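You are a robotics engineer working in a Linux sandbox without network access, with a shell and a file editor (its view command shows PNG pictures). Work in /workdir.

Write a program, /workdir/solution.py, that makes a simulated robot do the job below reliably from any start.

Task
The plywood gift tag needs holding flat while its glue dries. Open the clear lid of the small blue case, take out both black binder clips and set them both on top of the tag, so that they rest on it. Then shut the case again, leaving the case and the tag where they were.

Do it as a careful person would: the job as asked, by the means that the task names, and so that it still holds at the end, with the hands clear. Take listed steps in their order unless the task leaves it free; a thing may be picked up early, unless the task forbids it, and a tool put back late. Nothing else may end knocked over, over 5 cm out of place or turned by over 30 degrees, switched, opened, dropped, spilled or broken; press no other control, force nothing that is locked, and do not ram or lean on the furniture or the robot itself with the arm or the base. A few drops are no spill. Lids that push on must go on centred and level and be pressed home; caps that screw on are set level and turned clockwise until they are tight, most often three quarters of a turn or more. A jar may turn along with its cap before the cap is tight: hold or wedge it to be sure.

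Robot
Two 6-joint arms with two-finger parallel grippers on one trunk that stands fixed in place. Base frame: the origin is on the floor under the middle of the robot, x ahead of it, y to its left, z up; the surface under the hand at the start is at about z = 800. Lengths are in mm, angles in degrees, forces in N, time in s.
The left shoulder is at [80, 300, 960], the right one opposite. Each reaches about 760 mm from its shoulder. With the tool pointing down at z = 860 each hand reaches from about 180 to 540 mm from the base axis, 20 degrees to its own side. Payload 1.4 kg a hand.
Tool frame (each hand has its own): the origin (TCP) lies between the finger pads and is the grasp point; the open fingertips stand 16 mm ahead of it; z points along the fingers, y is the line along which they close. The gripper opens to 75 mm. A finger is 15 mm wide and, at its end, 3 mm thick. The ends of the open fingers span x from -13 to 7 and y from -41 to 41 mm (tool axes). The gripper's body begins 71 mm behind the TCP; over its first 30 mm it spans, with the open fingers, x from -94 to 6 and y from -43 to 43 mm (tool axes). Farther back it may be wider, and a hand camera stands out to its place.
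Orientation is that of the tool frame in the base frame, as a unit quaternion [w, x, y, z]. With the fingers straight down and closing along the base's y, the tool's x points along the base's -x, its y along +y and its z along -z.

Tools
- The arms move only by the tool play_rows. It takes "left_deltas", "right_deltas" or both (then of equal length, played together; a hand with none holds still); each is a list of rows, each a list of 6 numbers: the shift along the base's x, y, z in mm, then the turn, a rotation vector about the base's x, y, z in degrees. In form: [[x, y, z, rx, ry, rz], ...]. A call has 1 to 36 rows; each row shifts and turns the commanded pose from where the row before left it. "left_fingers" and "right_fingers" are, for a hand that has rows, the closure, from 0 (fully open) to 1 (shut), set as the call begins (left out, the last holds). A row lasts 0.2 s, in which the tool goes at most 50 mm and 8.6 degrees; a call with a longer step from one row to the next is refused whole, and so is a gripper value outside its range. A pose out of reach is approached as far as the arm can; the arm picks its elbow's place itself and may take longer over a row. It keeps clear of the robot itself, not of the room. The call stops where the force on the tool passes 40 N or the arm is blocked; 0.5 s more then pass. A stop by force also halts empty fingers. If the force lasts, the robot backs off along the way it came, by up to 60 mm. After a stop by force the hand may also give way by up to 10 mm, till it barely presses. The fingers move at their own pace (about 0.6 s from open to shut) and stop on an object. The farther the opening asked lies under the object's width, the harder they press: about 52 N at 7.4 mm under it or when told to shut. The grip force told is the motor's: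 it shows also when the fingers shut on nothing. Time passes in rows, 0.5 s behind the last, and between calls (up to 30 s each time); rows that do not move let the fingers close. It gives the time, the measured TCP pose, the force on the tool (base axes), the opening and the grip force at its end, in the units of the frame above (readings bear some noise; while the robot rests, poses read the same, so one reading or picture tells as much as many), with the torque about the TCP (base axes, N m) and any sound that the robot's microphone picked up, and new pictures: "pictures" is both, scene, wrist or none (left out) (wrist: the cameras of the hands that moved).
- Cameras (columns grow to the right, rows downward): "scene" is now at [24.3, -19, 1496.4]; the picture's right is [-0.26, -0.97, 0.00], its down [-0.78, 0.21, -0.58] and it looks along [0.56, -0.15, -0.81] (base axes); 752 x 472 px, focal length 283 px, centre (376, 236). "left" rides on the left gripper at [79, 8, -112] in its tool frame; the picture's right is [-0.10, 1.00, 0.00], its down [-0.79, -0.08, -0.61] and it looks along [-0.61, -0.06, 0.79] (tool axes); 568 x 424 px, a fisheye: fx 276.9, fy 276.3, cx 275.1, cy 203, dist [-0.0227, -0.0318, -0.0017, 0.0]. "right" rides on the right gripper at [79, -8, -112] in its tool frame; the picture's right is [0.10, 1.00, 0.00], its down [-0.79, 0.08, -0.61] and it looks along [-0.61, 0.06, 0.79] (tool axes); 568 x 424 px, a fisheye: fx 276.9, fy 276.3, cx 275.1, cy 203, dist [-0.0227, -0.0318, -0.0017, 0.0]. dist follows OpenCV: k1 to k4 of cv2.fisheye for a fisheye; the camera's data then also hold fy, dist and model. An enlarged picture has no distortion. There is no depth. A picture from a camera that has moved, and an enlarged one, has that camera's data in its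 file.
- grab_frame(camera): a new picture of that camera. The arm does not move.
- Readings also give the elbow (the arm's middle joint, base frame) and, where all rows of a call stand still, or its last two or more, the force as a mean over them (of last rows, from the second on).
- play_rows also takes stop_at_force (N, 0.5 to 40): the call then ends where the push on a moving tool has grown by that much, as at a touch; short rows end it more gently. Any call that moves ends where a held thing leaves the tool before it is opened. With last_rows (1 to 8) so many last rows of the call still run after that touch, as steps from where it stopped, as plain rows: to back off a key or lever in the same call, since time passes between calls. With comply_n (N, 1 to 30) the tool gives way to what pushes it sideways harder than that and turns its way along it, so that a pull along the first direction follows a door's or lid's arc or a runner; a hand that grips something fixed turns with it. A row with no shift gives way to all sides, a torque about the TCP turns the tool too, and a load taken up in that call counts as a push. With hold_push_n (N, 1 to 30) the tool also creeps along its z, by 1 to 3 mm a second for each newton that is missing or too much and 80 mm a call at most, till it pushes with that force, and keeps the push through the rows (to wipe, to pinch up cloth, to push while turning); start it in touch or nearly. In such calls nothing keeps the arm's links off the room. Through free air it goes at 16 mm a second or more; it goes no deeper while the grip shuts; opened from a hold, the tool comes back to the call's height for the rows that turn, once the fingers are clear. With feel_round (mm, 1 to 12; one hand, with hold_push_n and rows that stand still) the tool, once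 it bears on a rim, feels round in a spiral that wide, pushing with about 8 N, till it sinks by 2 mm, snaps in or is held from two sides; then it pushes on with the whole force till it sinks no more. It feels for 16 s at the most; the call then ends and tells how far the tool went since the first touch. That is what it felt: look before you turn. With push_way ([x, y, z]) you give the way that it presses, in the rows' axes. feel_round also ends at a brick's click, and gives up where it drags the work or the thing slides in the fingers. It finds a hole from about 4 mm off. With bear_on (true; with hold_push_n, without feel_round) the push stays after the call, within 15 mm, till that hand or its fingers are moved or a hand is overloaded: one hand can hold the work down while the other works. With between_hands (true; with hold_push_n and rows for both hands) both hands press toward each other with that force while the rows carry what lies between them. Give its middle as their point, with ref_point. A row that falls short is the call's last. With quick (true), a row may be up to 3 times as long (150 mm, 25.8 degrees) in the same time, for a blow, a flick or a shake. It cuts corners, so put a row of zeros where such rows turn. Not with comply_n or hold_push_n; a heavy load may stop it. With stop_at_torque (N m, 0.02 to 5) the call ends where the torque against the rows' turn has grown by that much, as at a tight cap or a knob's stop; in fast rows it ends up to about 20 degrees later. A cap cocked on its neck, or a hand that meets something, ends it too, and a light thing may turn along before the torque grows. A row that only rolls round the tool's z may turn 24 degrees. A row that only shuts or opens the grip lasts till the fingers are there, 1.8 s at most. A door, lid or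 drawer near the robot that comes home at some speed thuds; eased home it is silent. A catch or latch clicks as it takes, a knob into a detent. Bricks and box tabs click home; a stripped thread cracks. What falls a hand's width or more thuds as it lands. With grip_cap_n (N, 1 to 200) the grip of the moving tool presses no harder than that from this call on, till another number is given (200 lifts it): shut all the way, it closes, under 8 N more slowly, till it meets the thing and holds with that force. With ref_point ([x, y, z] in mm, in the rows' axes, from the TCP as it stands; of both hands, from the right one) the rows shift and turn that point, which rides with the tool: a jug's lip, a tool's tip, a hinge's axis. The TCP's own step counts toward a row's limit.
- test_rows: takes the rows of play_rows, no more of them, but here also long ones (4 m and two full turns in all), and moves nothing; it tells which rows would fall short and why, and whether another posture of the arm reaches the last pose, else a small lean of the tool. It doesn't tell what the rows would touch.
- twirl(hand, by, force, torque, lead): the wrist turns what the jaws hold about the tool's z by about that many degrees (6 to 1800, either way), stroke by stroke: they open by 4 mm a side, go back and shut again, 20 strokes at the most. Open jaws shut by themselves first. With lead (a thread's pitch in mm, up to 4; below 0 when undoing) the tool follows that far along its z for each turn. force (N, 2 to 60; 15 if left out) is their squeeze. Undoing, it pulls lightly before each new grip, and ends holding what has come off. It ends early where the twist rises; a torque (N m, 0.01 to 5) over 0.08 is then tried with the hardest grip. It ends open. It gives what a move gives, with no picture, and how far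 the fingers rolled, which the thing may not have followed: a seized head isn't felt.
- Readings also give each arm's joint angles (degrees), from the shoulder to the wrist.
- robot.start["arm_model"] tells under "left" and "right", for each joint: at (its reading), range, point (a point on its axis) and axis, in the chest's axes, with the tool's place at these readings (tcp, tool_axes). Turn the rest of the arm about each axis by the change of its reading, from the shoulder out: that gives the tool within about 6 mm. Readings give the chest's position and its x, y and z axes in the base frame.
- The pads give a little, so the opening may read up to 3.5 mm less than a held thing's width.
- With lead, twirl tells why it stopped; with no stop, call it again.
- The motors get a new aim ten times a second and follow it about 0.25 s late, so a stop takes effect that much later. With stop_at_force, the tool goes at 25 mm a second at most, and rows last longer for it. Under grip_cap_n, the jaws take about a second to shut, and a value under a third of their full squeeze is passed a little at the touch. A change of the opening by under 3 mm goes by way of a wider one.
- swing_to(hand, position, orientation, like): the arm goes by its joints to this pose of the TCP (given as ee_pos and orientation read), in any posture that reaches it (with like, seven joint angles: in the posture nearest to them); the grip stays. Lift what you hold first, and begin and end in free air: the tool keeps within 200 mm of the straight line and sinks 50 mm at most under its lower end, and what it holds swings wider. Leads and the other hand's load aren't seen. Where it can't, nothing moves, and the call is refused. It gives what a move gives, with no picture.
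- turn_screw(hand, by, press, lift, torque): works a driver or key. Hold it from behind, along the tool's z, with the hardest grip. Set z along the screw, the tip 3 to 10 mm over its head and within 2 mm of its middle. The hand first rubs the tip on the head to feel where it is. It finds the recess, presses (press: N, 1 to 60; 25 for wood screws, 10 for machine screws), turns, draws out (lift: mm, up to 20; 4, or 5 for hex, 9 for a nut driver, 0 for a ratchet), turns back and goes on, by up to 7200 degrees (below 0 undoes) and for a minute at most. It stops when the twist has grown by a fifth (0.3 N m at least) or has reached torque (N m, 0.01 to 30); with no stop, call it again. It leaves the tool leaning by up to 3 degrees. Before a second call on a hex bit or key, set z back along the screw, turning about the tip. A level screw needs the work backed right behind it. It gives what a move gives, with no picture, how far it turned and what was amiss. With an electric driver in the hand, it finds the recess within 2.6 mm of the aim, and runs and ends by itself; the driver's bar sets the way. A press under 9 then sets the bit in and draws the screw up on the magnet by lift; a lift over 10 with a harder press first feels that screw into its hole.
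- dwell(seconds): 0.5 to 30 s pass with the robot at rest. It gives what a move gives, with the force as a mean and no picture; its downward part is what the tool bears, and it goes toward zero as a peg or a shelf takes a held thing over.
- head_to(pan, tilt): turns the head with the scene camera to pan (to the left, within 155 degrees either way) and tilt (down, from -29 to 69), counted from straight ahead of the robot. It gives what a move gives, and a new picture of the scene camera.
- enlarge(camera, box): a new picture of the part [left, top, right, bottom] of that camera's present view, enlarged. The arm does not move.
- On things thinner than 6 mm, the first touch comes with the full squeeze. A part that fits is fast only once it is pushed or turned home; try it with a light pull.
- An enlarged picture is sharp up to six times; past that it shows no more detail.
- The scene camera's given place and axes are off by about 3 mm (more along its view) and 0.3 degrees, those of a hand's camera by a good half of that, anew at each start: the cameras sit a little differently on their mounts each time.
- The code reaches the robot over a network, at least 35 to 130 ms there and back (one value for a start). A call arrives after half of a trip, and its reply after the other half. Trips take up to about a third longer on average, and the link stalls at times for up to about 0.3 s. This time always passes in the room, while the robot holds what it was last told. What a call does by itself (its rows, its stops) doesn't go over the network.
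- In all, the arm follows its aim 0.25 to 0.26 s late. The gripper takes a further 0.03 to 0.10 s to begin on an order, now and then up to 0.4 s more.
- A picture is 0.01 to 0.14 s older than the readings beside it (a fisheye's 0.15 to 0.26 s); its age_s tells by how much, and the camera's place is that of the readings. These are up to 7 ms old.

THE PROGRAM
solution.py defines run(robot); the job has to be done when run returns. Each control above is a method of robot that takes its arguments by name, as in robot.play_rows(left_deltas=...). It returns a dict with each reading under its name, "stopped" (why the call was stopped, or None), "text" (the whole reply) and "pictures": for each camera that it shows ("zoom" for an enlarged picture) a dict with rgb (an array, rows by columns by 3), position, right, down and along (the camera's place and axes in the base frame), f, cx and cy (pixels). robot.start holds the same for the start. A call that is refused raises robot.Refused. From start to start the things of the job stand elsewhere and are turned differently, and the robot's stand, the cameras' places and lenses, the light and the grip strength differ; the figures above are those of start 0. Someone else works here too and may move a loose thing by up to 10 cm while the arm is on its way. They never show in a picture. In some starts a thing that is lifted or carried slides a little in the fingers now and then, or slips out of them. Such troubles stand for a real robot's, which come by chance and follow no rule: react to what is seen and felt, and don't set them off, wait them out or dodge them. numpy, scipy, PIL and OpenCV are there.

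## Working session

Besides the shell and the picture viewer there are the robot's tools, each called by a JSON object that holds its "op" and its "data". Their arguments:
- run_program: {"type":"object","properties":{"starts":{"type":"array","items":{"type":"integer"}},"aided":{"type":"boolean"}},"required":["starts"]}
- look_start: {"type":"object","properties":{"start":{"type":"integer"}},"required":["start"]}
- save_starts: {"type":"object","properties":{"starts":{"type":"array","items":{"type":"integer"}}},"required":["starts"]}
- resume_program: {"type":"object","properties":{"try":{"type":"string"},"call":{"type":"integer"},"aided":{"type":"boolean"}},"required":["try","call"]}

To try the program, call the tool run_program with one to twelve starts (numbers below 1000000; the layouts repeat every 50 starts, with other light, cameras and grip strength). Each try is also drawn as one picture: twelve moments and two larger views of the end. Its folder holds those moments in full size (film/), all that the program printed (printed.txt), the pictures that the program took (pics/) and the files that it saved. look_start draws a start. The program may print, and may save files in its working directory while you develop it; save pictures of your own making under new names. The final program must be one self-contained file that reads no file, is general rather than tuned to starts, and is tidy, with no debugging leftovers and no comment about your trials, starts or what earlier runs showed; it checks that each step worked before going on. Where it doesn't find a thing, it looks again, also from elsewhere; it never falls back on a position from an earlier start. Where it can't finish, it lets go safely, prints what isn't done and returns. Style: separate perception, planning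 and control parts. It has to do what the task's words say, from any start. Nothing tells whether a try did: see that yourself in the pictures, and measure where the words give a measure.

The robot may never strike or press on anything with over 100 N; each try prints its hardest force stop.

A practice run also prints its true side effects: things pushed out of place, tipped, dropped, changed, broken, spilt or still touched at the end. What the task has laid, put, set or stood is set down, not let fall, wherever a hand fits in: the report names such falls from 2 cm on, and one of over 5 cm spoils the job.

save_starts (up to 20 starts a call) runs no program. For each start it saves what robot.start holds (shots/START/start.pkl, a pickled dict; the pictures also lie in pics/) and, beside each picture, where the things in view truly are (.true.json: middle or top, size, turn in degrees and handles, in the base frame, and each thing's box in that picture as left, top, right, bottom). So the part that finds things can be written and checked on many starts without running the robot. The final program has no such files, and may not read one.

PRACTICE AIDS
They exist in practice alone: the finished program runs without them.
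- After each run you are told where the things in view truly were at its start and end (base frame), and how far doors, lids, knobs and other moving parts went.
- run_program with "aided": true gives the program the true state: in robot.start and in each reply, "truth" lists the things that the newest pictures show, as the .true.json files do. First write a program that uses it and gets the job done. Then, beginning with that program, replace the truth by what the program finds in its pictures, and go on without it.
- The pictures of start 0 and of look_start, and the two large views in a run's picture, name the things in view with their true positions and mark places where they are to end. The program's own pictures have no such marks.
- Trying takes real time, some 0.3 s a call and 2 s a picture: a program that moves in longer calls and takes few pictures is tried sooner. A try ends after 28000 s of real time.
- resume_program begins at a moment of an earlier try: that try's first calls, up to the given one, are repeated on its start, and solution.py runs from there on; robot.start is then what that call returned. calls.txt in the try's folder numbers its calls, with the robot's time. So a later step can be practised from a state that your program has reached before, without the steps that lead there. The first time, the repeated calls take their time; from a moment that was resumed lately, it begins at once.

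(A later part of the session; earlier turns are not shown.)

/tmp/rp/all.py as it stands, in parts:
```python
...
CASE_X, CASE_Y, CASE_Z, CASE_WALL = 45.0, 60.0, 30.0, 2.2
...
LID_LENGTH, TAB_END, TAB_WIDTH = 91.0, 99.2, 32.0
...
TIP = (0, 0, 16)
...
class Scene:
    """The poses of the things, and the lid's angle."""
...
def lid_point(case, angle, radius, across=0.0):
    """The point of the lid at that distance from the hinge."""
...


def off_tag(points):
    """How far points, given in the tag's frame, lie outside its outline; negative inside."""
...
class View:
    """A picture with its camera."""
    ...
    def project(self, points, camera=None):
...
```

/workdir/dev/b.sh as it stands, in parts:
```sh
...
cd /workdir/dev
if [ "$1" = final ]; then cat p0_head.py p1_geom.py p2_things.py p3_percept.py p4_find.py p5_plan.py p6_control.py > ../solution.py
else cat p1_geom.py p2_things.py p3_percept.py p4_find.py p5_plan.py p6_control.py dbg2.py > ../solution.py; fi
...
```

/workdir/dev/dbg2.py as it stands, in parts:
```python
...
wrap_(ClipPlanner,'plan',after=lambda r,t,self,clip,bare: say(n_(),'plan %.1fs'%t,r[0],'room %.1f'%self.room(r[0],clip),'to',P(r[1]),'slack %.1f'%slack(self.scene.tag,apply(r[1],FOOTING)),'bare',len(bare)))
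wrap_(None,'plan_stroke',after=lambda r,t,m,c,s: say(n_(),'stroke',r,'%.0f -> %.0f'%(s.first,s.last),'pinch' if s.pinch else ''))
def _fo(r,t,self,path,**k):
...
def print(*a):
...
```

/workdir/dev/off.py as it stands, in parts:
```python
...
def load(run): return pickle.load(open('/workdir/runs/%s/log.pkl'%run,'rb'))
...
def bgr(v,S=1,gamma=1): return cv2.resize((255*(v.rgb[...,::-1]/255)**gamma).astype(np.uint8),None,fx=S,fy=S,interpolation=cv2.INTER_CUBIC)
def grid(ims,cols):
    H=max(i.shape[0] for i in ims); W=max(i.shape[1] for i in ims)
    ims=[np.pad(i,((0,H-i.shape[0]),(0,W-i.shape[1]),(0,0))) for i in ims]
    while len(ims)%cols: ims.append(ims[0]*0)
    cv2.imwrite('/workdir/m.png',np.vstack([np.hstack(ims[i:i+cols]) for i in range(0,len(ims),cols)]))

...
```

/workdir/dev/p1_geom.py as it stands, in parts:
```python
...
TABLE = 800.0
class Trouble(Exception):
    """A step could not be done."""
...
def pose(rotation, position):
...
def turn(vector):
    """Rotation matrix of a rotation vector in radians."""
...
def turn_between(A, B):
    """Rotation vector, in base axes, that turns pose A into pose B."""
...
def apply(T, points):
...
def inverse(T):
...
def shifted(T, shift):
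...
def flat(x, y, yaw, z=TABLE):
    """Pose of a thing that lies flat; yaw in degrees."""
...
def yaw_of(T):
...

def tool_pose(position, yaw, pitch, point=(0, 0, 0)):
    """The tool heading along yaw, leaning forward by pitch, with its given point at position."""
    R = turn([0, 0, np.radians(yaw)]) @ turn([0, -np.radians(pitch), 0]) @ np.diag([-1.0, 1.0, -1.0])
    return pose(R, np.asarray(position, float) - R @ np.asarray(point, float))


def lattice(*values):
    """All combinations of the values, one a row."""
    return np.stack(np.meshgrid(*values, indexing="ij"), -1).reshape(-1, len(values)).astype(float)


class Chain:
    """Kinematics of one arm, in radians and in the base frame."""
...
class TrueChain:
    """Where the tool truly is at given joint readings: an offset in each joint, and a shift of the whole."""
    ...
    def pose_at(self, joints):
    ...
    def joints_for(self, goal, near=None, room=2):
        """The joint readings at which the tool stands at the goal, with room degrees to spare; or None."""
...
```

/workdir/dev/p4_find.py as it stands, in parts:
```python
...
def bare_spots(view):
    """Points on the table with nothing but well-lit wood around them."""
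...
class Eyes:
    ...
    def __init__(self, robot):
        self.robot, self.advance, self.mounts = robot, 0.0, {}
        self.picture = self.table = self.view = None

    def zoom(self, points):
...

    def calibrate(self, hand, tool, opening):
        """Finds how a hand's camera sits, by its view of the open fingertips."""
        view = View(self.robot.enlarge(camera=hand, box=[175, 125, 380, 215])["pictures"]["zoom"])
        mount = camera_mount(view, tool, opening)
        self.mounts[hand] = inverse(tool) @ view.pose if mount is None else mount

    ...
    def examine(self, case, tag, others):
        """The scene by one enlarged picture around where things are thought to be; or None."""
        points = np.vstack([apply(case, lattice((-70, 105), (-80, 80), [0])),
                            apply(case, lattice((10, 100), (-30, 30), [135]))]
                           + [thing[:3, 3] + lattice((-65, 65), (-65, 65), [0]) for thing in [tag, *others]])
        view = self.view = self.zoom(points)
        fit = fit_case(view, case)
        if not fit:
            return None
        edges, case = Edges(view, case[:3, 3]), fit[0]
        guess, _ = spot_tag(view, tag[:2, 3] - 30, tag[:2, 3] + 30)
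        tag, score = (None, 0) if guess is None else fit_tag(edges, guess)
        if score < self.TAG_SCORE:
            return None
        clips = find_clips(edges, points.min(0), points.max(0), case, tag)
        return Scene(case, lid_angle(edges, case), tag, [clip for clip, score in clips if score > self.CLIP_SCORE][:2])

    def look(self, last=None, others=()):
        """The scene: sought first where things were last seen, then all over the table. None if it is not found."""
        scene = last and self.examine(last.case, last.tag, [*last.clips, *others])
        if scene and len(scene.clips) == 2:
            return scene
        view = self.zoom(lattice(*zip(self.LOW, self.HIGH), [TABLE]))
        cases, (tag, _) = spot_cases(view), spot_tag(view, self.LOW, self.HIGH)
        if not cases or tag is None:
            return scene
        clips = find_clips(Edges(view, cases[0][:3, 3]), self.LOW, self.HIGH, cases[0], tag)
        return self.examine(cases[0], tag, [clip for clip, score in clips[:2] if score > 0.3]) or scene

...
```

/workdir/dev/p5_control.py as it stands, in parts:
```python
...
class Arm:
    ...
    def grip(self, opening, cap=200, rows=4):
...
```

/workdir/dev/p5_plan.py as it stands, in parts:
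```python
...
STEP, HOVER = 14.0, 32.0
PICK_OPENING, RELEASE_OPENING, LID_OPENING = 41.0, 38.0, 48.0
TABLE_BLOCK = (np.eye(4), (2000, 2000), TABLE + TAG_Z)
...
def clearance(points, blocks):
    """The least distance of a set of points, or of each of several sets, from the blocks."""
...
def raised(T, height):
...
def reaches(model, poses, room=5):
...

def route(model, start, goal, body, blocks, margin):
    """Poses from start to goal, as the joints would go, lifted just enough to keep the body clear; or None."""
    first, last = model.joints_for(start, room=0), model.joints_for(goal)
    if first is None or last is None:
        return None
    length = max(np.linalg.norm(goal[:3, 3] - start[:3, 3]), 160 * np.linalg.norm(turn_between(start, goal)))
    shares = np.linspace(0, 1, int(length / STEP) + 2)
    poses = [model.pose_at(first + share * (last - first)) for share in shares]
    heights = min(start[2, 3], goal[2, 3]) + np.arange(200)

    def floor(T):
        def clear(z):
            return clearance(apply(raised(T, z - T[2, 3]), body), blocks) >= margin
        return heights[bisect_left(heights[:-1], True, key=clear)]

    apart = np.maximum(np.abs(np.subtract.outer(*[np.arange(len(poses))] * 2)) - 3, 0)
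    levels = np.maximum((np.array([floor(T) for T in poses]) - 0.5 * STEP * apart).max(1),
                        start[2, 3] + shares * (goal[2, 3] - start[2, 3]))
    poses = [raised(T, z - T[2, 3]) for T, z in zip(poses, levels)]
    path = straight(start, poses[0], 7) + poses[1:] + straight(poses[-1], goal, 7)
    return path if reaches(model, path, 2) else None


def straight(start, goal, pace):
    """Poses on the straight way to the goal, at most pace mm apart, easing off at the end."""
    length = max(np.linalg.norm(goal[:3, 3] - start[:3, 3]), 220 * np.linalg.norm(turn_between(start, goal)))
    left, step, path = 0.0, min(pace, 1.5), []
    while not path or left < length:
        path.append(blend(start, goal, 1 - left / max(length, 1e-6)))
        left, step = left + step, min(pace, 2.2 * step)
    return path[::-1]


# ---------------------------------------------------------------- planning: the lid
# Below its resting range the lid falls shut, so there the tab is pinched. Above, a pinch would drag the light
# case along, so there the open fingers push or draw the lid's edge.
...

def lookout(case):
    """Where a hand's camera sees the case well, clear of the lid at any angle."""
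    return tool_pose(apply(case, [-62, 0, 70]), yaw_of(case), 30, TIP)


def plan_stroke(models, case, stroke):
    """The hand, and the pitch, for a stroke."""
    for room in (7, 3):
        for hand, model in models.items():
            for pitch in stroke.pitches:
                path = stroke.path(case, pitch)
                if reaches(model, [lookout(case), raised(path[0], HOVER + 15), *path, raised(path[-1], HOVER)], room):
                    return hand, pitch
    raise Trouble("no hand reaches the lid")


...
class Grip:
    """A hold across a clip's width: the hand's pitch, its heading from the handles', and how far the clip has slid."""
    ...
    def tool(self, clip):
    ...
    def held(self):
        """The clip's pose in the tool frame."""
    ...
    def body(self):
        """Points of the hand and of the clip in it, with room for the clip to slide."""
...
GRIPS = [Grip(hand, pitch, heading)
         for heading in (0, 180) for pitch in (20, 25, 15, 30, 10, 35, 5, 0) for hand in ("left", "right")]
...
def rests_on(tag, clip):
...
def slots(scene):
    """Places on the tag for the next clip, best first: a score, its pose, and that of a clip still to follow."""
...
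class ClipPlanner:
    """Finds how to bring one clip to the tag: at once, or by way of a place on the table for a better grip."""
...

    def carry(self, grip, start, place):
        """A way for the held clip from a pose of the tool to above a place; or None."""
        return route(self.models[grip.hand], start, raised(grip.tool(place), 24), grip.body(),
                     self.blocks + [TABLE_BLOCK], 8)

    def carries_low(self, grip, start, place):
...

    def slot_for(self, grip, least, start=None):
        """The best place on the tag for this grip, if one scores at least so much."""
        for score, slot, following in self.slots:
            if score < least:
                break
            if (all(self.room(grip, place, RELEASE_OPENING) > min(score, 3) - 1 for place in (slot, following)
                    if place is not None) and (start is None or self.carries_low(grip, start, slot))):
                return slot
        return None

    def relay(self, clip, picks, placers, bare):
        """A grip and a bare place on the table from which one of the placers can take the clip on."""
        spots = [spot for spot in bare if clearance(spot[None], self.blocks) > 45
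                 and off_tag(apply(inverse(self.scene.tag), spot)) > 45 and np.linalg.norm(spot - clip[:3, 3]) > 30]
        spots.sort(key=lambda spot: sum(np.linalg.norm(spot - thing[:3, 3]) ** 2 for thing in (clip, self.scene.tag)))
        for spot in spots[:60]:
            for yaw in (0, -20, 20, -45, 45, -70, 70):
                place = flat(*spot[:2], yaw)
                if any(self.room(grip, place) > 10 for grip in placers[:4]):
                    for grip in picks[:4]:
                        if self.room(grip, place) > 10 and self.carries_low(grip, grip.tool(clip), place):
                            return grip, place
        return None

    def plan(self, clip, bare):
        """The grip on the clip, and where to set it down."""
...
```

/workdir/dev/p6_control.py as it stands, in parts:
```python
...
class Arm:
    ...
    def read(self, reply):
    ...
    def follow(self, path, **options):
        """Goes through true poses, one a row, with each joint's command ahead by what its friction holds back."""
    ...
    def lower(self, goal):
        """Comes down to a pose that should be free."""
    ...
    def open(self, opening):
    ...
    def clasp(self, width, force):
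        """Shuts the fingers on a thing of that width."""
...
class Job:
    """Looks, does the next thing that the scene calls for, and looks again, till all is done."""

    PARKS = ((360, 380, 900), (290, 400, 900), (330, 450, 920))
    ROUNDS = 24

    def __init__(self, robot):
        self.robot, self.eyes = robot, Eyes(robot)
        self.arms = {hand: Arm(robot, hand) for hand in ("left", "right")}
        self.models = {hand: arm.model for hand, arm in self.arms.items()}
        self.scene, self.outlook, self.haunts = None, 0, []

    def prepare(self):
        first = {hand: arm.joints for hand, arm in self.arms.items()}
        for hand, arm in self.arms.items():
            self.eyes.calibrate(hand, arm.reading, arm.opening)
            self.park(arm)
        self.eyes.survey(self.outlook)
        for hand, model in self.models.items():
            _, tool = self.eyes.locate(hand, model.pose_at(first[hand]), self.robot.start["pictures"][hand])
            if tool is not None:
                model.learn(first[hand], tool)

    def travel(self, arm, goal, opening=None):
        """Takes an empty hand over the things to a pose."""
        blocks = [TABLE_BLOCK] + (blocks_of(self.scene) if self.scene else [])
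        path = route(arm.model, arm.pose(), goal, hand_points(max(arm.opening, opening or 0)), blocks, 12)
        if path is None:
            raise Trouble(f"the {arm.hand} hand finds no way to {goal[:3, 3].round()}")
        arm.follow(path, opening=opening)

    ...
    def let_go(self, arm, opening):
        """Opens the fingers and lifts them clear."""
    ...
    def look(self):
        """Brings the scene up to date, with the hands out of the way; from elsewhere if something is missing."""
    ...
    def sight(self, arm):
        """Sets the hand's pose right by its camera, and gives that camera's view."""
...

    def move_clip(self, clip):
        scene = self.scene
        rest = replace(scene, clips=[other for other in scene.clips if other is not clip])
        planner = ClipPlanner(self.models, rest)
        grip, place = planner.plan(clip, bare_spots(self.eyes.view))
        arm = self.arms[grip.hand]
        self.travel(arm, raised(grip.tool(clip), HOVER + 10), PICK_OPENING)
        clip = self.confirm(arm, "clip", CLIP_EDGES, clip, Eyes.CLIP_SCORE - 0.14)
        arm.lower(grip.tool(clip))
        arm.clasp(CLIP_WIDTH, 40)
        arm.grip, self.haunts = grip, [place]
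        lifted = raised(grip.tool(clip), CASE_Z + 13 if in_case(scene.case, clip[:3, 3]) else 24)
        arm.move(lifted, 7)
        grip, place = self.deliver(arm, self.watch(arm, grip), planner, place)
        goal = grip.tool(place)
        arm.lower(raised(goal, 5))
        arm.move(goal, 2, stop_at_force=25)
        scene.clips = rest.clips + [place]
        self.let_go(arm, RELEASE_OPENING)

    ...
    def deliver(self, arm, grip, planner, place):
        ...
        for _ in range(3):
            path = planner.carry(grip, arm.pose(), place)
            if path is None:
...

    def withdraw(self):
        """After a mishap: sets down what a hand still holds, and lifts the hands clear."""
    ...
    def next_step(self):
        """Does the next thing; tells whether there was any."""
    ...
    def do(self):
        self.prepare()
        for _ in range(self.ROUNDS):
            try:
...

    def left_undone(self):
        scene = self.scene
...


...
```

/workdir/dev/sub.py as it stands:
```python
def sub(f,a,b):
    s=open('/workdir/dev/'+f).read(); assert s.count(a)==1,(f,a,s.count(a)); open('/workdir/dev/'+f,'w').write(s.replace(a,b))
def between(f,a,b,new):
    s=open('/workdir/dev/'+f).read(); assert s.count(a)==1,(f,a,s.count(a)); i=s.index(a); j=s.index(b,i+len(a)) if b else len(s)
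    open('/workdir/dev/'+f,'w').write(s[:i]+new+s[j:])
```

```bash
cd /workdir; grep -v "find_clips\|fit_tag" runs/016_start1/say.txt | sed -n 8,62p | cut -c1-190; grep "examine" runs/016_start1/say.txt | cut -c1-80 | tail -6;  grep "examine" runs/016_start3/say.txt | cut -c1-80 | head -4; grep "examine" runs/016_start10/say.txt | cut -c1-80
```

```text
#12 t6 examine 0.7s case [532.9 105.2 800.    0.1] lid 0.0 tag [ 458.2 -152.5  800.   101.3] clips ['[535.2  79.8 802.    4.8]', '[534.6 130.2 802.    5.1]']
#12 t6 stroke ('left', 30) 0 -> 72 pinch
   #13 t16 follow left 24 to [ 462.9  105.   883.9 -179.9] miss [1.9 0.4 2.8] rot [-0.1 -0.1  0. ] F [-1.9  2.6 -0.4] w 47.9
     locate n=217 shift [-0.3  0.2 -2. ] [0.6 0.2 0.1]
     hand fit case [532.9 105.2 800.    0.1] -> [533.2 104.7 800.    0.1] 0.65
   #15 t18 follow left 3 to [ 473.4  104.7  873.8 -179.9] miss [ 1.  -0.6  1.6] rot [-0.3 -0.2  0. ] F [-4.   1.4 -0.4] w 47.9
     locate n=215 shift [-0.9 -1.  -0.2] [-0.1 -0.1 -0.3]
   #17 t21 follow left 8 to [ 473.4  104.7  841.8 -179.9] miss [-0.3 -0.8 -2.6] rot [-0.   0.2  0.3] F [ 1.1 -1.3  3.5] w 47.9
   #21 t26 settled miss [-1.2 -0.2 -2. ]
   #22 t29 hold 31.8
   #23 t35 follow left 27 to [ 542.2  104.7  936.5 -179.9] miss [3.7 0.  5.1] rot [-0.2 -0.9 -0.2] F [-11.1   4.1  -4.5] w 31.8
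   #24 t36 settled miss [ 0.5 -0.8 -0.2]
  #25 heard: thud
   #26 t40 follow left 6 to [ 542.   105.6  968.6 -179.9] miss [-0.9 -0.2  0.6] rot [0.3 0.2 0.1] F [-6.6  2.5 -2.8] w 47.9
   #27 t46 follow left 27 to [360. 380. 900. 180.] miss [ 0.2 -1.2  0.4] rot [-0.1  0.2 -0. ] F [3.3 0.5 0.7] w 47.9
#28 t46 examine 0.7s case [564.9 104.4 800.    0.4] lid 0.0 tag [ 458.2 -152.5  800.   101.3] clips ['[564.1  79.7 802.    7.4]', '[563.  128.6 802.    6.3]']
#28 t46 stroke ('left', 35) 0 -> 72 pinch
   #29 t53 follow left 25 to [ 494.9  103.9  883.9 -179.6] miss [1.  1.6 0.2] rot [0.1 0.2 0.2] F [-5.   2.9 -0.7] w 47.9
     locate n=190 shift [ 1.   1.  -0.3] [ 0.  -0.   0.3]
     hand fit case [564.9 104.4 800.    0.4] -> [565.  103.9 800.   -0.2] 0.6
   #31 t55 follow left 4 to [505.2 104.1 873.8 179.8] miss [ 0.8 -2.   2.3] rot [ 0.2  0.  -0.1] F [-4.1  1.7 -0.3] w 47.9
     locate n=193 shift [-0.6 -1.2  0.4] [ 0.   0.  -0.3]
   #33 t58 follow left 8 to [505.2 104.1 841.8 179.8] miss [ 0.  -1.2 -2.7] rot [0.2 0.5 0.2] F [-1.   0.   2.5] w 47.9
   #37 t63 settled miss [-0.6  0.8 -2.1]
   #38 t66 hold 31.8
   #39 t72 follow left 27 to [573.1 103.9 935.9 179.8] miss [2.8 0.6 3.3] rot [-0.2 -0.6  0.4] F [-4.9  1.4 -0.8] w 31.8
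   #40 t74 settled miss [1.5 0.1 2.4]
   #42 t78 follow left 6 to [571.2 103.2 965.2 179.5] miss [-0.3 -0.5 -0.5] rot [ 0.3  0.4 -0. ] F [-7.3  2.  -2.8] w 47.9
   #43 t84 follow left 28 to [ 360.  380.  900. -180.] miss [ 0.2 -0.   1.7] rot [0. 0. 0.] F [4.7 0.4 0.7] w 47.9
#44 t84 examine 0.7s case [574.6 102.9 800.   -0.4] lid 66.5 tag [ 458.7 -152.5  800.   101.6] clips ['[571.8 127.  802.    5.5]', '[571.   78.2 802.    7.4]']
#44 t84 stroke ('left', 45) 52 -> 105 
   #45 t91 follow left 25 to [504.6 103.4 883.9 179.6] miss [-1.2  1.2  2.5] rot [ 0.2 -0.1  0.3] F [-4.9  1.3 -1.2] w 47.9
     locate n=185 shift [0.9 1.6 0.1] [-0.1  0.1  0.3]
     hand fit case [574.6 102.9 800.   -0.4] -> [574.3 102.9 800.   -0.4] 0.67
   #47 t95 follow left 13 to [555.3 103.1 933.  179.6] miss [ 0.1 -0.6 -0.2] rot [ 0.4  0.2 -0.1] F [ 3.8 -1.9  0.7] w 47.9
     locate n=93 shift [-1.4 -1.  -0.6] [ 0.1  0.1 -0.5]
   #49 t98 follow left 8 to [555.3 103.1 901.  179.6] miss [-0.3 -0.8 -0.4] rot [0.2 0.1 0.2] F [-1.5  0.5  2. ] w 47.9
   #49 t98 settled miss [-0.3 -0.8 -0.4]
   #50 t103 follow left 21 to [625.8 102.5 915.7 179.6] miss [ 0.1 -0.3  0.1] rot [0.  0.2 0.1] F [-13.4   4.8  -1.9] w 47.9
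   #52 t106 follow left 6 to [625.8 102.9 948.  179.7] miss [-0.2 -1.3  5. ] rot [-0.1  0.   0.2] F [ 0.4  0.1 -1.1] w 47.9
   #53 t113 follow left 32 to [360. 380. 900. 180.] miss [-0.7 -0.7  0.9] rot [ 0.  -0.   0.1] F [ 4.7 -0.3  0.1] w 47.9
#54 t113 examine 0.7s case [574.7 103.  800.   -0.4] lid 111.0 tag [ 458.9 -152.5  800.   101.6] clips ['[572.   78.  802.    6.5]', '[572.  127.1 802.    5.4]']
#54 t113 plan 3.8s Grip(hand='left', pitch=25, heading=0, sag=0.0) room 1.7 to [520. -40. 800.   0.] slack -93.9 bare 127
   #55 t125 follow left 28 to [ 547.9   75.3  863.5 -173.5] miss [-1.7  1.8 -2.5] rot [0.5 0.7 0. ] F [-3.   3.   0.4] w 40.9
     locate n=142 shift [ 2.3  0.8 -0. ] [ 0.  -0.   0.5]
     hand fit clip [572.   78.  802.    6.5] -> [572.2  76.5 802.    2.6] 0.42
   #57 t128 follow left 10 to [ 548.    75.4  821.5 -177.4] miss [0.8 0.2 0.7] rot [-0.1  0.2 -0.2] F [ 0.2 -0.6  1.8] w 40.9
   #57 t128 settled miss [0.8 0.2 0.7]
   #58 t131 hold 31.5
   #59 t133 follow left 8 to [ 548.    75.4  864.5 -177.4] miss [-0.4 -1.8  2.6] rot [-0.  -0.2 -0.1] F [ 7.4 -3.9 -0.7] w 31.1
   #59 t133 hold 31.1
     sag 6.5 score 0.43 0.1s
   #61 t137 follow left 14 to [495.7 -40.  850.  180. ] miss [-0.1  1.5 -5. ] rot [0.3 0.2 0.2] F [ 3.1 -2.2  1.1] w 31.1
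   #61 t137 hold 31.1
     sag 6.7 score 0.43 0.1s
#71 t155 examine 0.8s case [574.6 102.7 800.   -0.6] lid 111.5 tag [ 458.9 -152.
#90 t192 examine 0.7s case [574.6 102.7 800.   -0.6] lid 111.2 tag [ 458.3 -152.
#110 t237 examine 0.7s case [574.9 103.  800.   -0.4] lid 111.2 tag [ 458.3 -152
#129 t276 examine 0.7s case [574.9 103.  800.   -0.5] lid 111.0 tag [ 458.3 -152
#143 t311 examine 0.7s case [574.7 103.1 800.   -0.5] lid 67.0 tag [ 458.3 -152.
#159 t352 examine 0.8s case [576.7 106.7 800.   -0.1] lid 0.0 tag [ 458.3 -152.5
#12 t6 examine 0.9s case [431.2  99.3 800.   -0.2] lid 0.0 tag [ 475.   -24.   8
#28 t48 examine 0.9s case [446.9 100.7 800.    0.3] lid 66.8 tag [ 475.   -24.  
#40 t77 examine 1.2s case [447.  100.7 800.    0.4] lid 110.0 tag [ 475.   -24. 
#60 t118 examine 1.2s case [447.1 103.4 800.   -0.2] lid 110.0 tag [ 474.5  -24.
#12 t6 examine 1.2s case [534.9  47.8 800.   -0.1] lid 0.0 tag [ 581.5 -127.4  8
#27 t49 examine 1.2s case [543.7  46.5 800.    0.3] lid 66.5 tag [ 581.4 -127.4 
#37 t79 examine 1.2s case [543.8  46.5 800.    0.3] lid 109.0 tag [ 581.4 -127.4
#60 t132 examine 1.5s case [544.2  45.1 800.    0.9] lid 109.0 tag [ 581.6 -127.
#82 t173 examine 1.4s case [544.2  45.1 800.    0.9] lid 109.8 tag [ 581.4 -127.
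#101 t220 examine 1.4s case [544.1  45.1 800.    0.9] lid 109.0 tag [ 581.2 -127
#121 t259 examine 1.4s case [544.2  45.  800.    0.9] lid 109.8 tag [ 581.2 -128
#135 t295 examine 1.3s case [544.1  45.  800.    0.9] lid 69.0 tag [ 581.2 -127.
#148 t334 examine 1.6s case [545.5  47.7 800.    1.6] lid 0.0 tag [ 581.2 -127.9
```

```bash
cd /workdir; cat > dev/t27.py <<'EOF'
exec(open('/workdir/dev/off.py').read())
L=load('016_start1')
models={h:TrueChain(Chain(L[0][2],h)) for h in ('left','right')}
print(np.degrees(models['left'].chain.limits).T)
def sp(pos,yaw,pitch,roll,op):
    R=tool_pose((0,0,0),yaw,pitch)[:3,:3]@turn([0,0,np.radians(roll)])
    s=-np.sign(R[2,1]); return pose(R,pos-R@[0,s*op/2,16])
def room(m,poses):
    q=None; r=1e3
    for T in poses:
        q=m.joints_for(T,q,-90)
        if q is None: return -99
        r=min(r,m.chain.room(q))
    return r
for h in ('left','right'):
  for x in (335,385,435,485,535,585,635):
    for y in (-50,50,100,150,250):
        case=flat(x,y,0); out=[]
        for roll in (90,-90):
            for pitch in (50,55,60,65,70):
                P=[apply(case,[-63,0,50]),apply(case,[-63,0,15]),apply(case,[-45,0,15])]+[lid_point(case,a,80) for a in range(10,106,19)]+[lid_point(case,105,80)+[0,0,32]]
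                out.append(int(room(models[h],[sp(p,0,pitch,roll,48) for p in P])))
        if max(out)>-20 or h=='left': print(h,x,y,out)
EOF
python3 dev/t27.py
```

```text
[[-148.  -88.    2.  -88.    2. -118.]
 [ 173.  118.  175.   88.  178.  118.]]
left 335 -50 [39, 34, 29, 24, 19, -37, -38, -38, -38, -36]
left 335 50 [40, 35, 30, 25, 20, -28, -29, -29, -28, -27]
left 335 100 [31, 29, 27, 25, 20, -20, -21, -21, -21, -19]
left 335 150 [19, 17, 15, 13, 11, -9, -10, -10, -10, -13]
left 335 250 [-1, -5, -8, -11, -30, -10, -14, -99, -99, -99]
left 385 -50 [41, 36, 31, 26, 22, -26, -26, -24, -22, -18]
left 385 50 [44, 39, 34, 29, 25, -15, -15, -13, -11, -7]
left 385 100 [33, 31, 28, 26, 24, -8, -7, -5, -3, 0]
left 385 150 [22, 19, 16, 14, 12, 1, 2, -1, -3, -14]
left 385 250 [4, 0, -3, -5, -23, -2, -7, -12, -53, -99]
left 435 -50 [44, 39, 35, 30, 26, -18, -16, -14, -11, -7]
left 435 50 [47, 43, 39, 34, 31, -7, -5, -3, 0, 2]
left 435 100 [38, 35, 32, 30, 28, 0, 1, 2, 5, 8]
left 435 150 [28, 25, 22, 19, 17, 8, 9, 7, 4, -4]
left 435 250 [13, 8, 5, 3, -8, 7, 3, 0, -4, -28]
left 485 -50 [38, 42, 38, 34, 30, -11, -9, -7, -3, 0]
left 485 50 [51, 47, 43, 40, 36, -1, 0, 2, 5, 8]
left 485 100 [46, 42, 39, 36, 32, 5, 6, 8, 10, 13]
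left 485 150 [36, 32, 29, 27, 21, 12, 13, 14, 14, 4]
left 485 250 [23, 19, 15, 13, 2, 18, 14, 10, 8, -6]
left 535 -50 [-99, -99, 40, 38, 35, -6, -4, -1, 1, 5]
left 535 50 [52, 50, 48, 44, 42, 3, 4, 6, 9, 12]
left 535 100 [48, 46, 45, 42, 33, 8, 10, 11, 13, 15]
left 535 150 [44, 42, 38, 36, 25, 14, 15, 16, 18, 13]
left 535 250 [34, 30, 26, 23, 11, 27, 26, 22, 19, 6]
left 585 -50 [-99, -99, -99, -99, 35, -2, 0, 2, 5, 8]
left 585 50 [32, 48, 46, 43, 41, 6, 8, 9, 12, 14]
left 585 100 [46, 45, 43, 41, 37, 11, 12, 14, 15, 17]
left 585 150 [42, 41, 40, 38, 30, 16, 17, 18, 19, 20]
left 585 250 [35, 34, 34, 31, 19, 27, 27, 27, 27, 16]
left 635 -50 [-99, -99, -99, -99, -99, -99, -99, -99, 8, 11]
left 635 50 [-99, -99, 25, 42, 39, 9, 10, 12, 14, 16]
left 635 100 [-99, 34, 41, 39, 37, 13, 14, 15, 17, 19]
left 635 150 [35, 40, 39, 37, 35, 18, 18, 19, 20, 22]
left 635 250 [34, 34, 33, 32, 27, 27, 27, 27, 27, 24]
right 335 -50 [-28, -29, -29, -28, -27, 40, 35, 30, 25, 20]
right 335 50 [-37, -38, -38, -38, -36, 39, 34, 29, 24, 19]
right 335 100 [-41, -41, -41, -41, -40, 39, 34, 29, 23, 18]
right 335 150 [-43, -43, -43, -43, -42, -99, 31, 28, 23, 18]
right 385 -50 [-15, -15, -13, -11, -7, 44, 39, 34, 29, 25]
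right 385 50 [-27, -26, -24, -22, -18, 41, 36, 31, 26, 22]
right 385 100 [-30, -30, -28, -26, -22, 39, 36, 31, 26, 21]
right 385 150 [-34, -33, -32, -30, -26, -99, -99, 30, 25, 20]
right 435 -50 [-7, -5, -3, -1, 2, 47, 43, 39, 34, 31]
right 435 50 [-18, -16, -14, -11, -7, 44, 39, 35, 30, 26]
right 435 100 [-22, -21, -18, -15, -11, 19, 38, 33, 29, 25]
right 435 150 [-26, -24, -22, -19, -15, -99, -99, -99, 23, 23]
right 485 -50 [-1, 0, 2, 5, 8, 51, 47, 43, 40, 36]
right 485 50 [-11, -9, -7, -4, 0, 37, 42, 38, 34, 30]
right 485 100 [-15, -14, -11, -8, -3, -99, -99, 30, 32, 28]
right 485 150 [-19, -17, -15, -11, -6, -99, -99, -99, -99, -99]
right 535 -50 [3, 4, 6, 9, 12, 52, 50, 48, 44, 42]
right 535 50 [-6, -4, -1, 1, 5, -99, -99, 39, 38, 35]
right 535 100 [-10, -8, -5, -2, 1, -99, -99, -99, -99, 30]
right 535 150 [-99, -99, -9, -5, -1, -99, -99, -99, -99, -99]
right 585 -50 [6, 8, 9, 12, 14, 31, 48, 46, 43, 41]
right 585 50 [-2, 0, 2, 5, 8, -99, -99, -99, -99, 35]
right 585 100 [-99, -99, -1, 1, 5, -99, -99, -99, -99, -99]
right 585 150 [-99, -99, -99, -99, 3, -99, -99, -99, -99, -99]
right 635 -50 [9, 10, 12, 14, 16, -99, -99, 25, 42, 39]
right 635 50 [-99, -99, -99, 8, 11, -99, -99, -99, -99, -99]
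```

```bash
cd /workdir; python3 - <<'EOF'
exec(open('/workdir/dev/sub.py').read())
between('p1_geom.py','def tool_pose(','def lattice','''def tool_pose(position, yaw, pitch, point=(0, 0, 0), roll=0):
    """The tool heading along yaw, leaning forward by pitch and rolled about itself, with its point at position."""
    R = Rotation.from_euler("ZYZ", [yaw, 180 - pitch, roll], degrees=True).as_matrix()
    return pose(R, np.asarray(position, float) - R @ np.asarray(point, float))


''')
between('p5_plan.py','# Below its resting range','def lookout','''# The case is light and slides at a touch. So the lid is lifted on one finger, slid under its tab. To shut it, the
# open fingers draw it forward as far as it stays up by itself; from there it is let down by its tab, held lightly.

LID_SHUT, LID_RESTS, LID_PINCHED, LID_OPEN = 5.0, 72.0, 79.0, 105.0


@dataclass
class Stroke:
    """A swing of the lid to an angle: the way, in the case's frame, of one point of the left hand."""

    lid: float
    way: list
    point: tuple
    pitches: tuple
    entry: tuple = (0, 0, HOVER)
    roll: float = 0.0
    pinch: bool = False

    def path(self, case, hand, pitch):
        """The hand's poses, from where it hovers before the way to the way's end."""
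        side = 1 if hand == "left" else -1
        return [tool_pose(position, yaw_of(case), pitch, np.multiply(self.point, (1, side, 1)), side * self.roll)
                for position in apply(case, [np.add(self.way[0], self.entry), *self.way])]


def arc(first, last, radius, easing):
    """Points about the hinge between two angles, ever closer together toward the end."""
    left, angles = 0.0, []
    while left < abs(last - first):
        angles.append(last - np.sign(last - first) * left)
        left += min(3, 0.4 + easing * left)
    return [lid_point(np.eye(4), angle, radius) for angle in [first, *angles[::-1]]]


def opening_stroke(lid):
    way = arc(max(lid - 15, 18), LID_OPEN, LID_LENGTH - 11, 0.6)
    if lid < LID_SHUT:
        way = [(-CASE_X - 1, 0, z) for z in range(19, 40, 3)] + list(np.linspace((-CASE_X, 0, 40), way[0], 6)) + way[1:]
    return Stroke(LID_OPEN, way, (0, -LID_OPENING / 2, TIP[2]), (60, 55, 65, 70), (-28, 0, 16), roll=90)


def closing_stroke(lid):
    if lid < LID_PINCHED:
        return Stroke(0, arc(lid, 0.5, TAB_END + 0.3, 0.08), (0, 0, 12.5), (30, 35, 40, 45, 50), pinch=True)
    return Stroke(LID_RESTS, arc(lid + 12, LID_RESTS, LID_LENGTH, 0.6), (6, 0, 2), (20, 25, 30, 35, 40, 45, 50, 55))


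''')
sub('p5_plan.py','''                path = stroke.path(case, pitch)
                if reaches(model, [lookout(case), raised(path[0], HOVER + 15), *path, raised(path[-1], HOVER)], room):''','''                path = stroke.path(case, hand, pitch)
                if reaches(model, [lookout(case), raised(path[0], 15), *path, raised(path[-1], HOVER + 5)], room):''')
between('p6_control.py','''        path = stroke.path(case, pitch)''','''    def move_clip''','''        hover, first, *path = stroke.path(case, hand, pitch)
        self.travel(arm, hover)
        self.sight(arm)
        arm.lower(first)
        if stroke.pinch:
            arm.clasp(TAB_WIDTH, 3)
        arm.follow(path)
        self.scene.lid = stroke.lid
        self.let_go(arm, LID_OPENING)

''')
sub('dbg2.py',"'%.0f -> %.0f'%(s.first,s.last)","'0 -> %.0f'%(s.lid)")
EOF
cat > dev/t28.py <<'EOF'
exec(open('/workdir/dev/off.py').read())
print(tool_pose((0,0,0),30,20)[:3,:3]-turn([0, 0, np.radians(30)]) @ turn([0, -np.radians(20), 0]) @ np.diag([-1.0, 1.0, -1.0]))
print(np.array(opening_stroke(0).way)[:16].T)
for run in sys.argv[1:]:
    L=load(run); N=pickle.load(open('/workdir/runs/%s/notes.pkl'%run,'rb'))
    models={h:TrueChain(Chain(L[0][2],h)) for h in ('left','right')}
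    kind,i,k=[n for n in N if n[0]=='examine'][-1]; sc=Scene(**k['scene']); v=View(L[i][2]['pictures']['zoom'],k['advance'])
    clip=[c for c in sc.clips if not rests_on(sc.tag,c)][0]
    pl=ClipPlanner(models,replace(sc,clips=[c for c in sc.clips if c is not clip]))
    print(run,[(round(s,1),int(yaw_of(T))) for s,T,_ in pl.slots][:12])
    print([(g.hand[0],g.pitch,g.heading,round(pl.room(g,clip),1)) for g in GRIPS if pl.room(g,clip)>-3])
    print([(g.hand[0],g.pitch,g.heading) for g in GRIPS if pl.slot_for(g,3.5) is not None])
    bare=bare_spots(v); print(len(bare),[tuple(int(x) for x in s[:2]) for s in bare if clearance(s[None], pl.blocks) > 45 and off_tag(apply(inverse(sc.tag), s)) > 45])
    im=bgr(v); [cv2.circle(im,tuple(p.astype(int)),2,(0,255,0),-1) for p in v.project(bare)]; cv2.imwrite('/workdir/m.png',im)
EOF
python3 dev/t28.py 016_start3 016_start7
```

```text
[[ 0.  0.  0.]
 [ 0. -0.  0.]
 [-0.  0.  0.]]
[[-46.  -46.  -46.  -46.  -46.  -46.  -46.  -45.  -42.  -39.  -36.1 -33.1 -30.1 -28.8 -27.3 -25.5]
 [  0.    0.    0.    0.    0.    0.    0.    0.    0.    0.    0.    0.    0.    0.    0.    0. ]
 [ 19.   22.   25.   28.   31.   34.   37.   40.   43.1  46.3  49.4  52.6  55.7  59.2  63.1  66.9]]
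016_start3 [(np.float64(7.4), 169), (np.float64(7.4), 159), (np.float64(6.7), 149), (np.float64(6.5), 139), (np.float64(6.5), -30), (np.float64(6.0), 19), (np.float64(6.0), 129), (np.float64(6.0), 9), (np.float64(5.7), 29), (np.float64(5.4), 39), (np.float64(5.1), -40), (np.float64(5.1), 179)]
[('l', 20, 0, np.float64(6.6)), ('l', 25, 0, np.float64(4.2)), ('r', 25, 0, np.float64(4.2)), ('l', 15, 0, np.float64(8.1)), ('l', 30, 0, np.float64(1.8)), ('r', 30, 0, np.float64(1.8)), ('l', 10, 0, np.float64(6.4)), ('l', 35, 0, np.float64(-0.1)), ('r', 35, 0, np.float64(-0.1)), ('l', 5, 0, np.float64(-2.1)), ('l', 0, 0, np.float64(-2.6))]
[('l', 20, 0), ('r', 20, 0), ('l', 25, 0), ('r', 25, 0), ('l', 15, 0), ('r', 15, 0), ('l', 30, 0), ('r', 30, 0), ('l', 10, 0), ('l', 35, 0), ('r', 35, 0), ('l', 20, 180), ('r', 20, 180), ('l', 25, 180), ('r', 25, 180), ('l', 15, 180), ('r', 15, 180), ('l', 30, 180), ('r', 30, 180), ('l', 35, 180), ('r', 35, 180)]
21 [(560, 200), (580, 60), (580, 80), (580, 100), (580, 120), (580, 140), (580, 160), (580, 180), (580, 200), (600, 60), (600, 180), (600, 200)]
016_start7 [(np.float64(8.4), -147), (np.float64(7.5), 2), (np.float64(7.5), -107), (np.float64(7.4), -137), (np.float64(7.4), -117), (np.float64(7.2), -7), (np.float64(7.0), -127), (np.float64(7.0), 52), (np.float64(6.9), -17), (np.float64(6.6), 62), (np.float64(6.0), -97), (np.float64(6.0), 42)]
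[('l', 20, 0, np.float64(6.5)), ('l', 25, 0, np.float64(5.5)), ('r', 25, 0, np.float64(5.5)), ('l', 15, 0, np.float64(6.0)), ('l', 30, 0, np.float64(3.2)), ('r', 30, 0, np.float64(3.2)), ('l', 10, 0, np.float64(4.2)), ('l', 35, 0, np.float64(1.2)), ('r', 35, 0, np.float64(1.2)), ('l', 5, 0, np.float64(-2.2))]
[('r', 20, 0), ('r', 25, 0), ('r', 15, 0), ('r', 30, 0), ('r', 10, 0), ('l', 35, 0), ('r', 35, 0), ('r', 5, 0), ('r', 0, 0), ('r', 20, 180), ('r', 25, 180), ('r', 15, 180), ('r', 30, 180), ('r', 10, 180), ('r', 35, 180), ('r', 5, 180), ('r', 0, 180)]
4 []
```

```bash
cd /workdir; cat >> dev/t28.py <<'EOF'
    for g in (Grip('left',20,0),Grip('right',25,0)):
        for s,slot,_ in pl.slots[:14]:
            r=pl.room(g,slot,38)
            if r>2:
                p=pl.carry(g,g.tool(clip),slot); print(g.hand,round(s,1),int(yaw_of(slot)),round(r,1),None if p is None else [int((T@g.held())[2,3]-800) for T in p])
EOF
python3 dev/t28.py 016_start3 016_start7 | grep "^left\|^right\|^016" | cut -c1-200
```

```text
016_start3 [(np.float64(7.4), 169), (np.float64(7.4), 159), (np.float64(6.7), 149), (np.float64(6.5), 139), (np.float64(6.5), -30), (np.float64(6.0), 19), (np.float64(6.0), 129), (np.float64(6.0), 9),
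left 6.5 -30 4.9 [6, 13, 20, 27, 34, 41, 48, 55, 62, 69, 76, 83, 90, 93, 95, 101, 108, 115, 115, 115, 115, 115, 115, 115, 109, 108, 101, 94, 87, 80, 73, 66, 59, 52, 45, 38, 31, 28, 27]
left 5.7 29 5.8 None
left 5.1 -40 5.2 [8, 15, 22, 29, 36, 43, 50, 57, 64, 71, 78, 85, 88, 90, 96, 103, 110, 110, 110, 110, 110, 110, 110, 104, 101, 94, 87, 80, 73, 66, 59, 52, 45, 38, 31, 28, 27]
right 6.5 -30 5.8 None
right 6.0 19 5.6 None
right 5.7 29 6.2 None
right 5.4 39 6.3 None
right 5.1 -40 5.8 None
016_start7 [(np.float64(8.4), -147), (np.float64(7.5), 2), (np.float64(7.5), -107), (np.float64(7.4), -137), (np.float64(7.4), -117), (np.float64(7.2), -7), (np.float64(7.0), -127), (np.float64(7.0), 
right 7.5 2 8.6 None
right 7.2 -7 7.8 None
right 7.0 52 7.8 None
right 6.9 -17 8.1 None
right 6.6 62 8.3 [2, 9, 16, 23, 30, 37, 44, 51, 58, 65, 68, 70, 76, 82, 89, 96, 95, 95, 95, 95, 95, 95, 88, 82, 75, 68, 62, 56, 52, 45, 38, 31, 28, 27]
right 6.0 42 6.0 None
right 6.0 12 5.7 None
right 5.8 72 7.7 [7, 14, 21, 28, 35, 42, 49, 56, 59, 61, 67, 73, 80, 86, 86, 86, 85, 85, 85, 86, 82, 75, 69, 62, 56, 50, 45, 38, 31, 28, 27]
```

```bash
cd /workdir; python3 - <<'EOF'
exec(open('/workdir/dev/sub.py').read())
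between('p5_plan.py','def route(','def straight','''def route(model, stops, body, blocks, margin, ceiling=1100.0):
    """Poses through the stops, as the joints would go, lifted just enough to keep the body clear; or None."""
    start, goal = stops[0], stops[-1]
    joints = [model.joints_for(T, room=0) for T in stops]
    if any(q is None for q in joints):
        return None
    poses = [start]
    for A, B, first, last in zip(stops, stops[1:], joints, joints[1:]):
        length = max(np.linalg.norm(B[:3, 3] - A[:3, 3]), 160 * np.linalg.norm(turn_between(A, B)))
        poses += [model.pose_at(q) for q in np.linspace(first, last, int(length / STEP) + 2)[1:]]
    heights, floors = np.arange(min(start[2, 3], goal[2, 3]), max(ceiling, start[2, 3], goal[2, 3]) + 1), []
    for T in poses:
        points = apply(T, body) - [0, 0, T[2, 3]]
        if clearance(points + [0, 0, heights[-1]], blocks) < margin:
            return None
        floors.append(heights[bisect_left(heights, margin, key=lambda z: clearance(points + [0, 0, z], blocks))])
    apart = np.maximum(np.abs(np.subtract.outer(*[np.arange(len(poses))] * 2)) - 3, 0)
    levels = np.maximum((floors - 0.5 * STEP * apart).max(1), np.linspace(start[2, 3], goal[2, 3], len(poses)))
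    poses = [raised(T, z - T[2, 3]) for T, z in zip(poses, levels)]
    path = straight(start, poses[0], 7) + poses[1:] + straight(poses[-1], goal, 7)
    return path if reaches(model, path, 2) else None


''')
between('p5_plan.py','    def carry(self','    def slot_for','''    def carry(self, grip, clip, place, height=49):
        """A way for a held clip to above a place, no higher than height, round the lid if need be; or None."""
        start, goal = grip.tool(clip), raised(grip.tool(place), 24)
        back, ceiling = -self.scene.case[:3, 0], grip.tool(flat(0, 0, 0))[2, 3] + height
        lifted = raised(start, ceiling - 5 - start[2, 3])
        for detour in ([], [shifted(lifted, 30 * back)], [shifted(lifted, 50 * back), shifted(goal, 40 * back)]):
            path = route(self.models[grip.hand], [start, *detour, goal], grip.body(), self.blocks + [TABLE_BLOCK], 8,
                         ceiling)
            if path:
                return path
        return None

''')
sub('p5_plan.py','self.carries_low(grip, start, slot)','self.carry(grip, start, slot)')
sub('p5_plan.py','self.carries_low(grip, grip.tool(clip), place)','self.carry(grip, grip.tool(clip), place)')
sub('p5_plan.py','''    def carry(self, grip, clip, place, height=49):
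        """A way for a held clip to above a place, no higher than height, round the lid if need be; or None."""
        start, goal = grip.tool(clip), raised(grip.tool(place), 24)
        back, ceiling = -self.scene.case[:3, 0], grip.tool(flat(0, 0, 0))[2, 3] + height
''','''    def carry(self, grip, start, place, height=48):
        """A way for a held clip to above a place, no higher than height, round the lid if need be; or None."""
        goal, back = raised(grip.tool(place), 24), -self.scene.case[:3, 0]
        ceiling = grip.tool(flat(0, 0, 0))[2, 3] + height
''')
sub('p6_control.py','route(arm.model, arm.pose(), goal, hand_points','route(arm.model, [arm.pose(), goal], hand_points')
sub('p6_control.py','path = planner.carry(grip, arm.pose(), place)','path = planner.carry(grip, arm.pose(), place) or planner.carry(grip, arm.pose(), place, 120)')
sub('p6_control.py','bare_spots(self.eyes.view)','bare_spots(self.eyes.overview())')
sub('p4_find.py','view = self.view = self.zoom(points)','view = self.zoom(points)')
sub('p4_find.py','self.picture = self.table = self.view = None','self.picture = self.table = None')
sub('p4_find.py','        view = self.zoom(lattice(*zip(self.LOW, self.HIGH), [TABLE]))\n','        view = self.overview()\n')
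sub('p4_find.py','    def calibrate(self','''    def overview(self):
        return self.zoom(lattice(*zip(self.LOW, self.HIGH), [TABLE]))

    def calibrate(self''')
between('p6_control.py','''        for _ in range(self.ROUNDS):''','''    def left_undone''','''        mishaps = 0
        for _ in range(self.STEPS):
            try:
                self.look()
                if not self.next_step():
                    return
            except Trouble as trouble:
                mishaps += 1
                if mishaps > self.MISHAPS:
                    raise
                print("Looking again, as", trouble)
                self.withdraw()
        raise Trouble("the steps do not bring the job to its end")

''')
sub('p6_control.py','ROUNDS = 24','STEPS, MISHAPS = 30, 10')
EOF
cat > dev/t28.py <<'EOF'
exec(open('/workdir/dev/off.py').read())
for run in sys.argv[1:]:
    L=load(run); N=pickle.load(open('/workdir/runs/%s/notes.pkl'%run,'rb'))
    models={h:TrueChain(Chain(L[0][2],h)) for h in ('left','right')}
    kind,i,k=[n for n in N if n[0]=='examine'][-1]; sc=Scene(**k['scene']); v=View(L[11][2]['pictures']['zoom'],k['advance'])
    clip=[c for c in sc.clips if not rests_on(sc.tag,c)][0]
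    t=time.time(); pl=ClipPlanner(models,replace(sc,clips=[c for c in sc.clips if c is not clip]))
    bare=bare_spots(v); g,place=pl.plan(clip,bare); print(run,len(bare),g,place[:3,3],yaw_of(place),'%.1fs'%(time.time()-t))
    print(np.array([(T@g.held())[:3,3] for T in pl.carry(g,g.tool(clip),place)]).round().T)
EOF
python3 dev/t28.py 016_start3 016_start7; cat dev/t22.py
```

```text
016_start3 208 Grip(hand='left', pitch=20, heading=0, sag=0.0) [494.1  -3.2 803. ] -30.360750585771207 1.2s
[[446. 446. 446. 446. 446. 446. 446. 446. 437. 427. 417. 407. 396. 404. 411. 418. 425. 431. 436. 442. 446. 450. 454. 468. 481. 494. 494. 494. 494.]
 [127. 127. 127. 127. 127. 127. 127. 127. 126. 126. 126. 126. 127. 115. 102.  89.  76.  63.  50.  36.  23.  10.  -3.  -4.  -4.  -3.  -3.  -3.  -3.]
 [806. 813. 820. 827. 834. 841. 844. 846. 846. 846. 846. 846. 846. 846. 846. 846. 846. 846. 846. 846. 846. 846. 846. 846. 842. 835. 832. 829. 827.]]
016_start7 202 Grip(hand='right', pitch=25, heading=0, sag=0.0) [ 539.6 -119.1  803. ] 2.841751366799469 1.4s
[[ 491.  491.  491.  491.  491.  491.  491.  491.  482.  472.  462.  452.  441.  449.  456.  462.  468.  474.  479.  483.  487.  490.  493.  496.  497.  499.  499.  500.  513.  527.  540.  540.
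   540.  540.]
 [  76.   76.   76.   76.   76.   76.   76.   76.   78.   78.   78.   78.   77.   65.   53.   40.   28.   15.    2.  -11.  -25.  -38.  -51.  -65.  -78.  -92. -105. -119. -118. -118. -119. -119.
  -119. -119.]
 [ 806.  813.  820.  827.  834.  841.  844.  846.  846.  846.  846.  846.  846.  846.  846.  846.  846.  846.  846.  846.  846.  846.  846.  846.  839.  836.  836.  836.  836.  836.  836.  832.
   829.  827.]]
exec(open('off.py').read())
from multiprocessing import Pool
def one(s):
    st=pickle.load(open('../shots/%d/start.pkl'%s,'rb')); models={h:TrueChain(Chain(st,h)) for h in ('left','right')}
    tr=json.load(open(glob.glob('../shots/%d/pics/*scene*.true.json'%s)[0]))['things']
    t=[t for t in tr if 'gift' in t['name']][0]; c=[t for t in tr if t['name']=='clip case'][0]
    case=flat(*c['centre'][:2],0); tag=flat(*t['centre'][:2],t['yaw']+180)
    sc=Scene(case,104,tag,[case@flat(0,y,5,2) for y in (-25,25)]); t0=time.time(); msg='%2d %s %s %4d'%(s,case[:2,3],tag[:2,3],yaw_of(tag))
    bare=lattice(np.arange(case[0,3]-105,case[0,3]+65,20),np.arange(-260,260,20),[800])
    try:
        msg+=' lid '+' '.join('%s%d'%(h[0],p) for h,p in [plan_stroke(models,case,k) for k in (opening_stroke(0),opening_stroke(68),closing_stroke(104),closing_stroke(70))])
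        for n in range(6):
            loose=[k for k in sc.clips if not rests_on(tag,k)]
            if not loose: break
            loose.sort(key=lambda k:(in_case(case,k[:3,3]),np.linalg.norm(k[:3,3]-tag[:3,3])))
            rest=replace(sc,clips=[k for k in sc.clips if k is not loose[0]]); P=ClipPlanner(models,rest); g,pl=P.plan(loose[0],bare)
            sl=slack(tag,apply(pl,FOOTING))
            msg+=' | %s%d/%d r%.1f y%d '%(g.hand[0],g.pitch,g.heading,min(9,P.room(g,loose[0])),yaw_of(pl))+('s%.1f c%.1f'%(sl,min(9,P.room(g,pl,38))) if sl>0 else 'R%s'%pl[:2,3])
            sc.clips=rest.clips+[pl]
    except Trouble as e: msg+=' FAIL %s'%e
    return msg+' t%.0f'%(time.time()-t0)
if __name__=='__main__':
    with Pool(4) as p:
        for m in p.imap(one,[int(a) for a in sys.argv[1:]] or range(35)): print(m.replace('.]',']').replace('. ',' '),flush=True)
```

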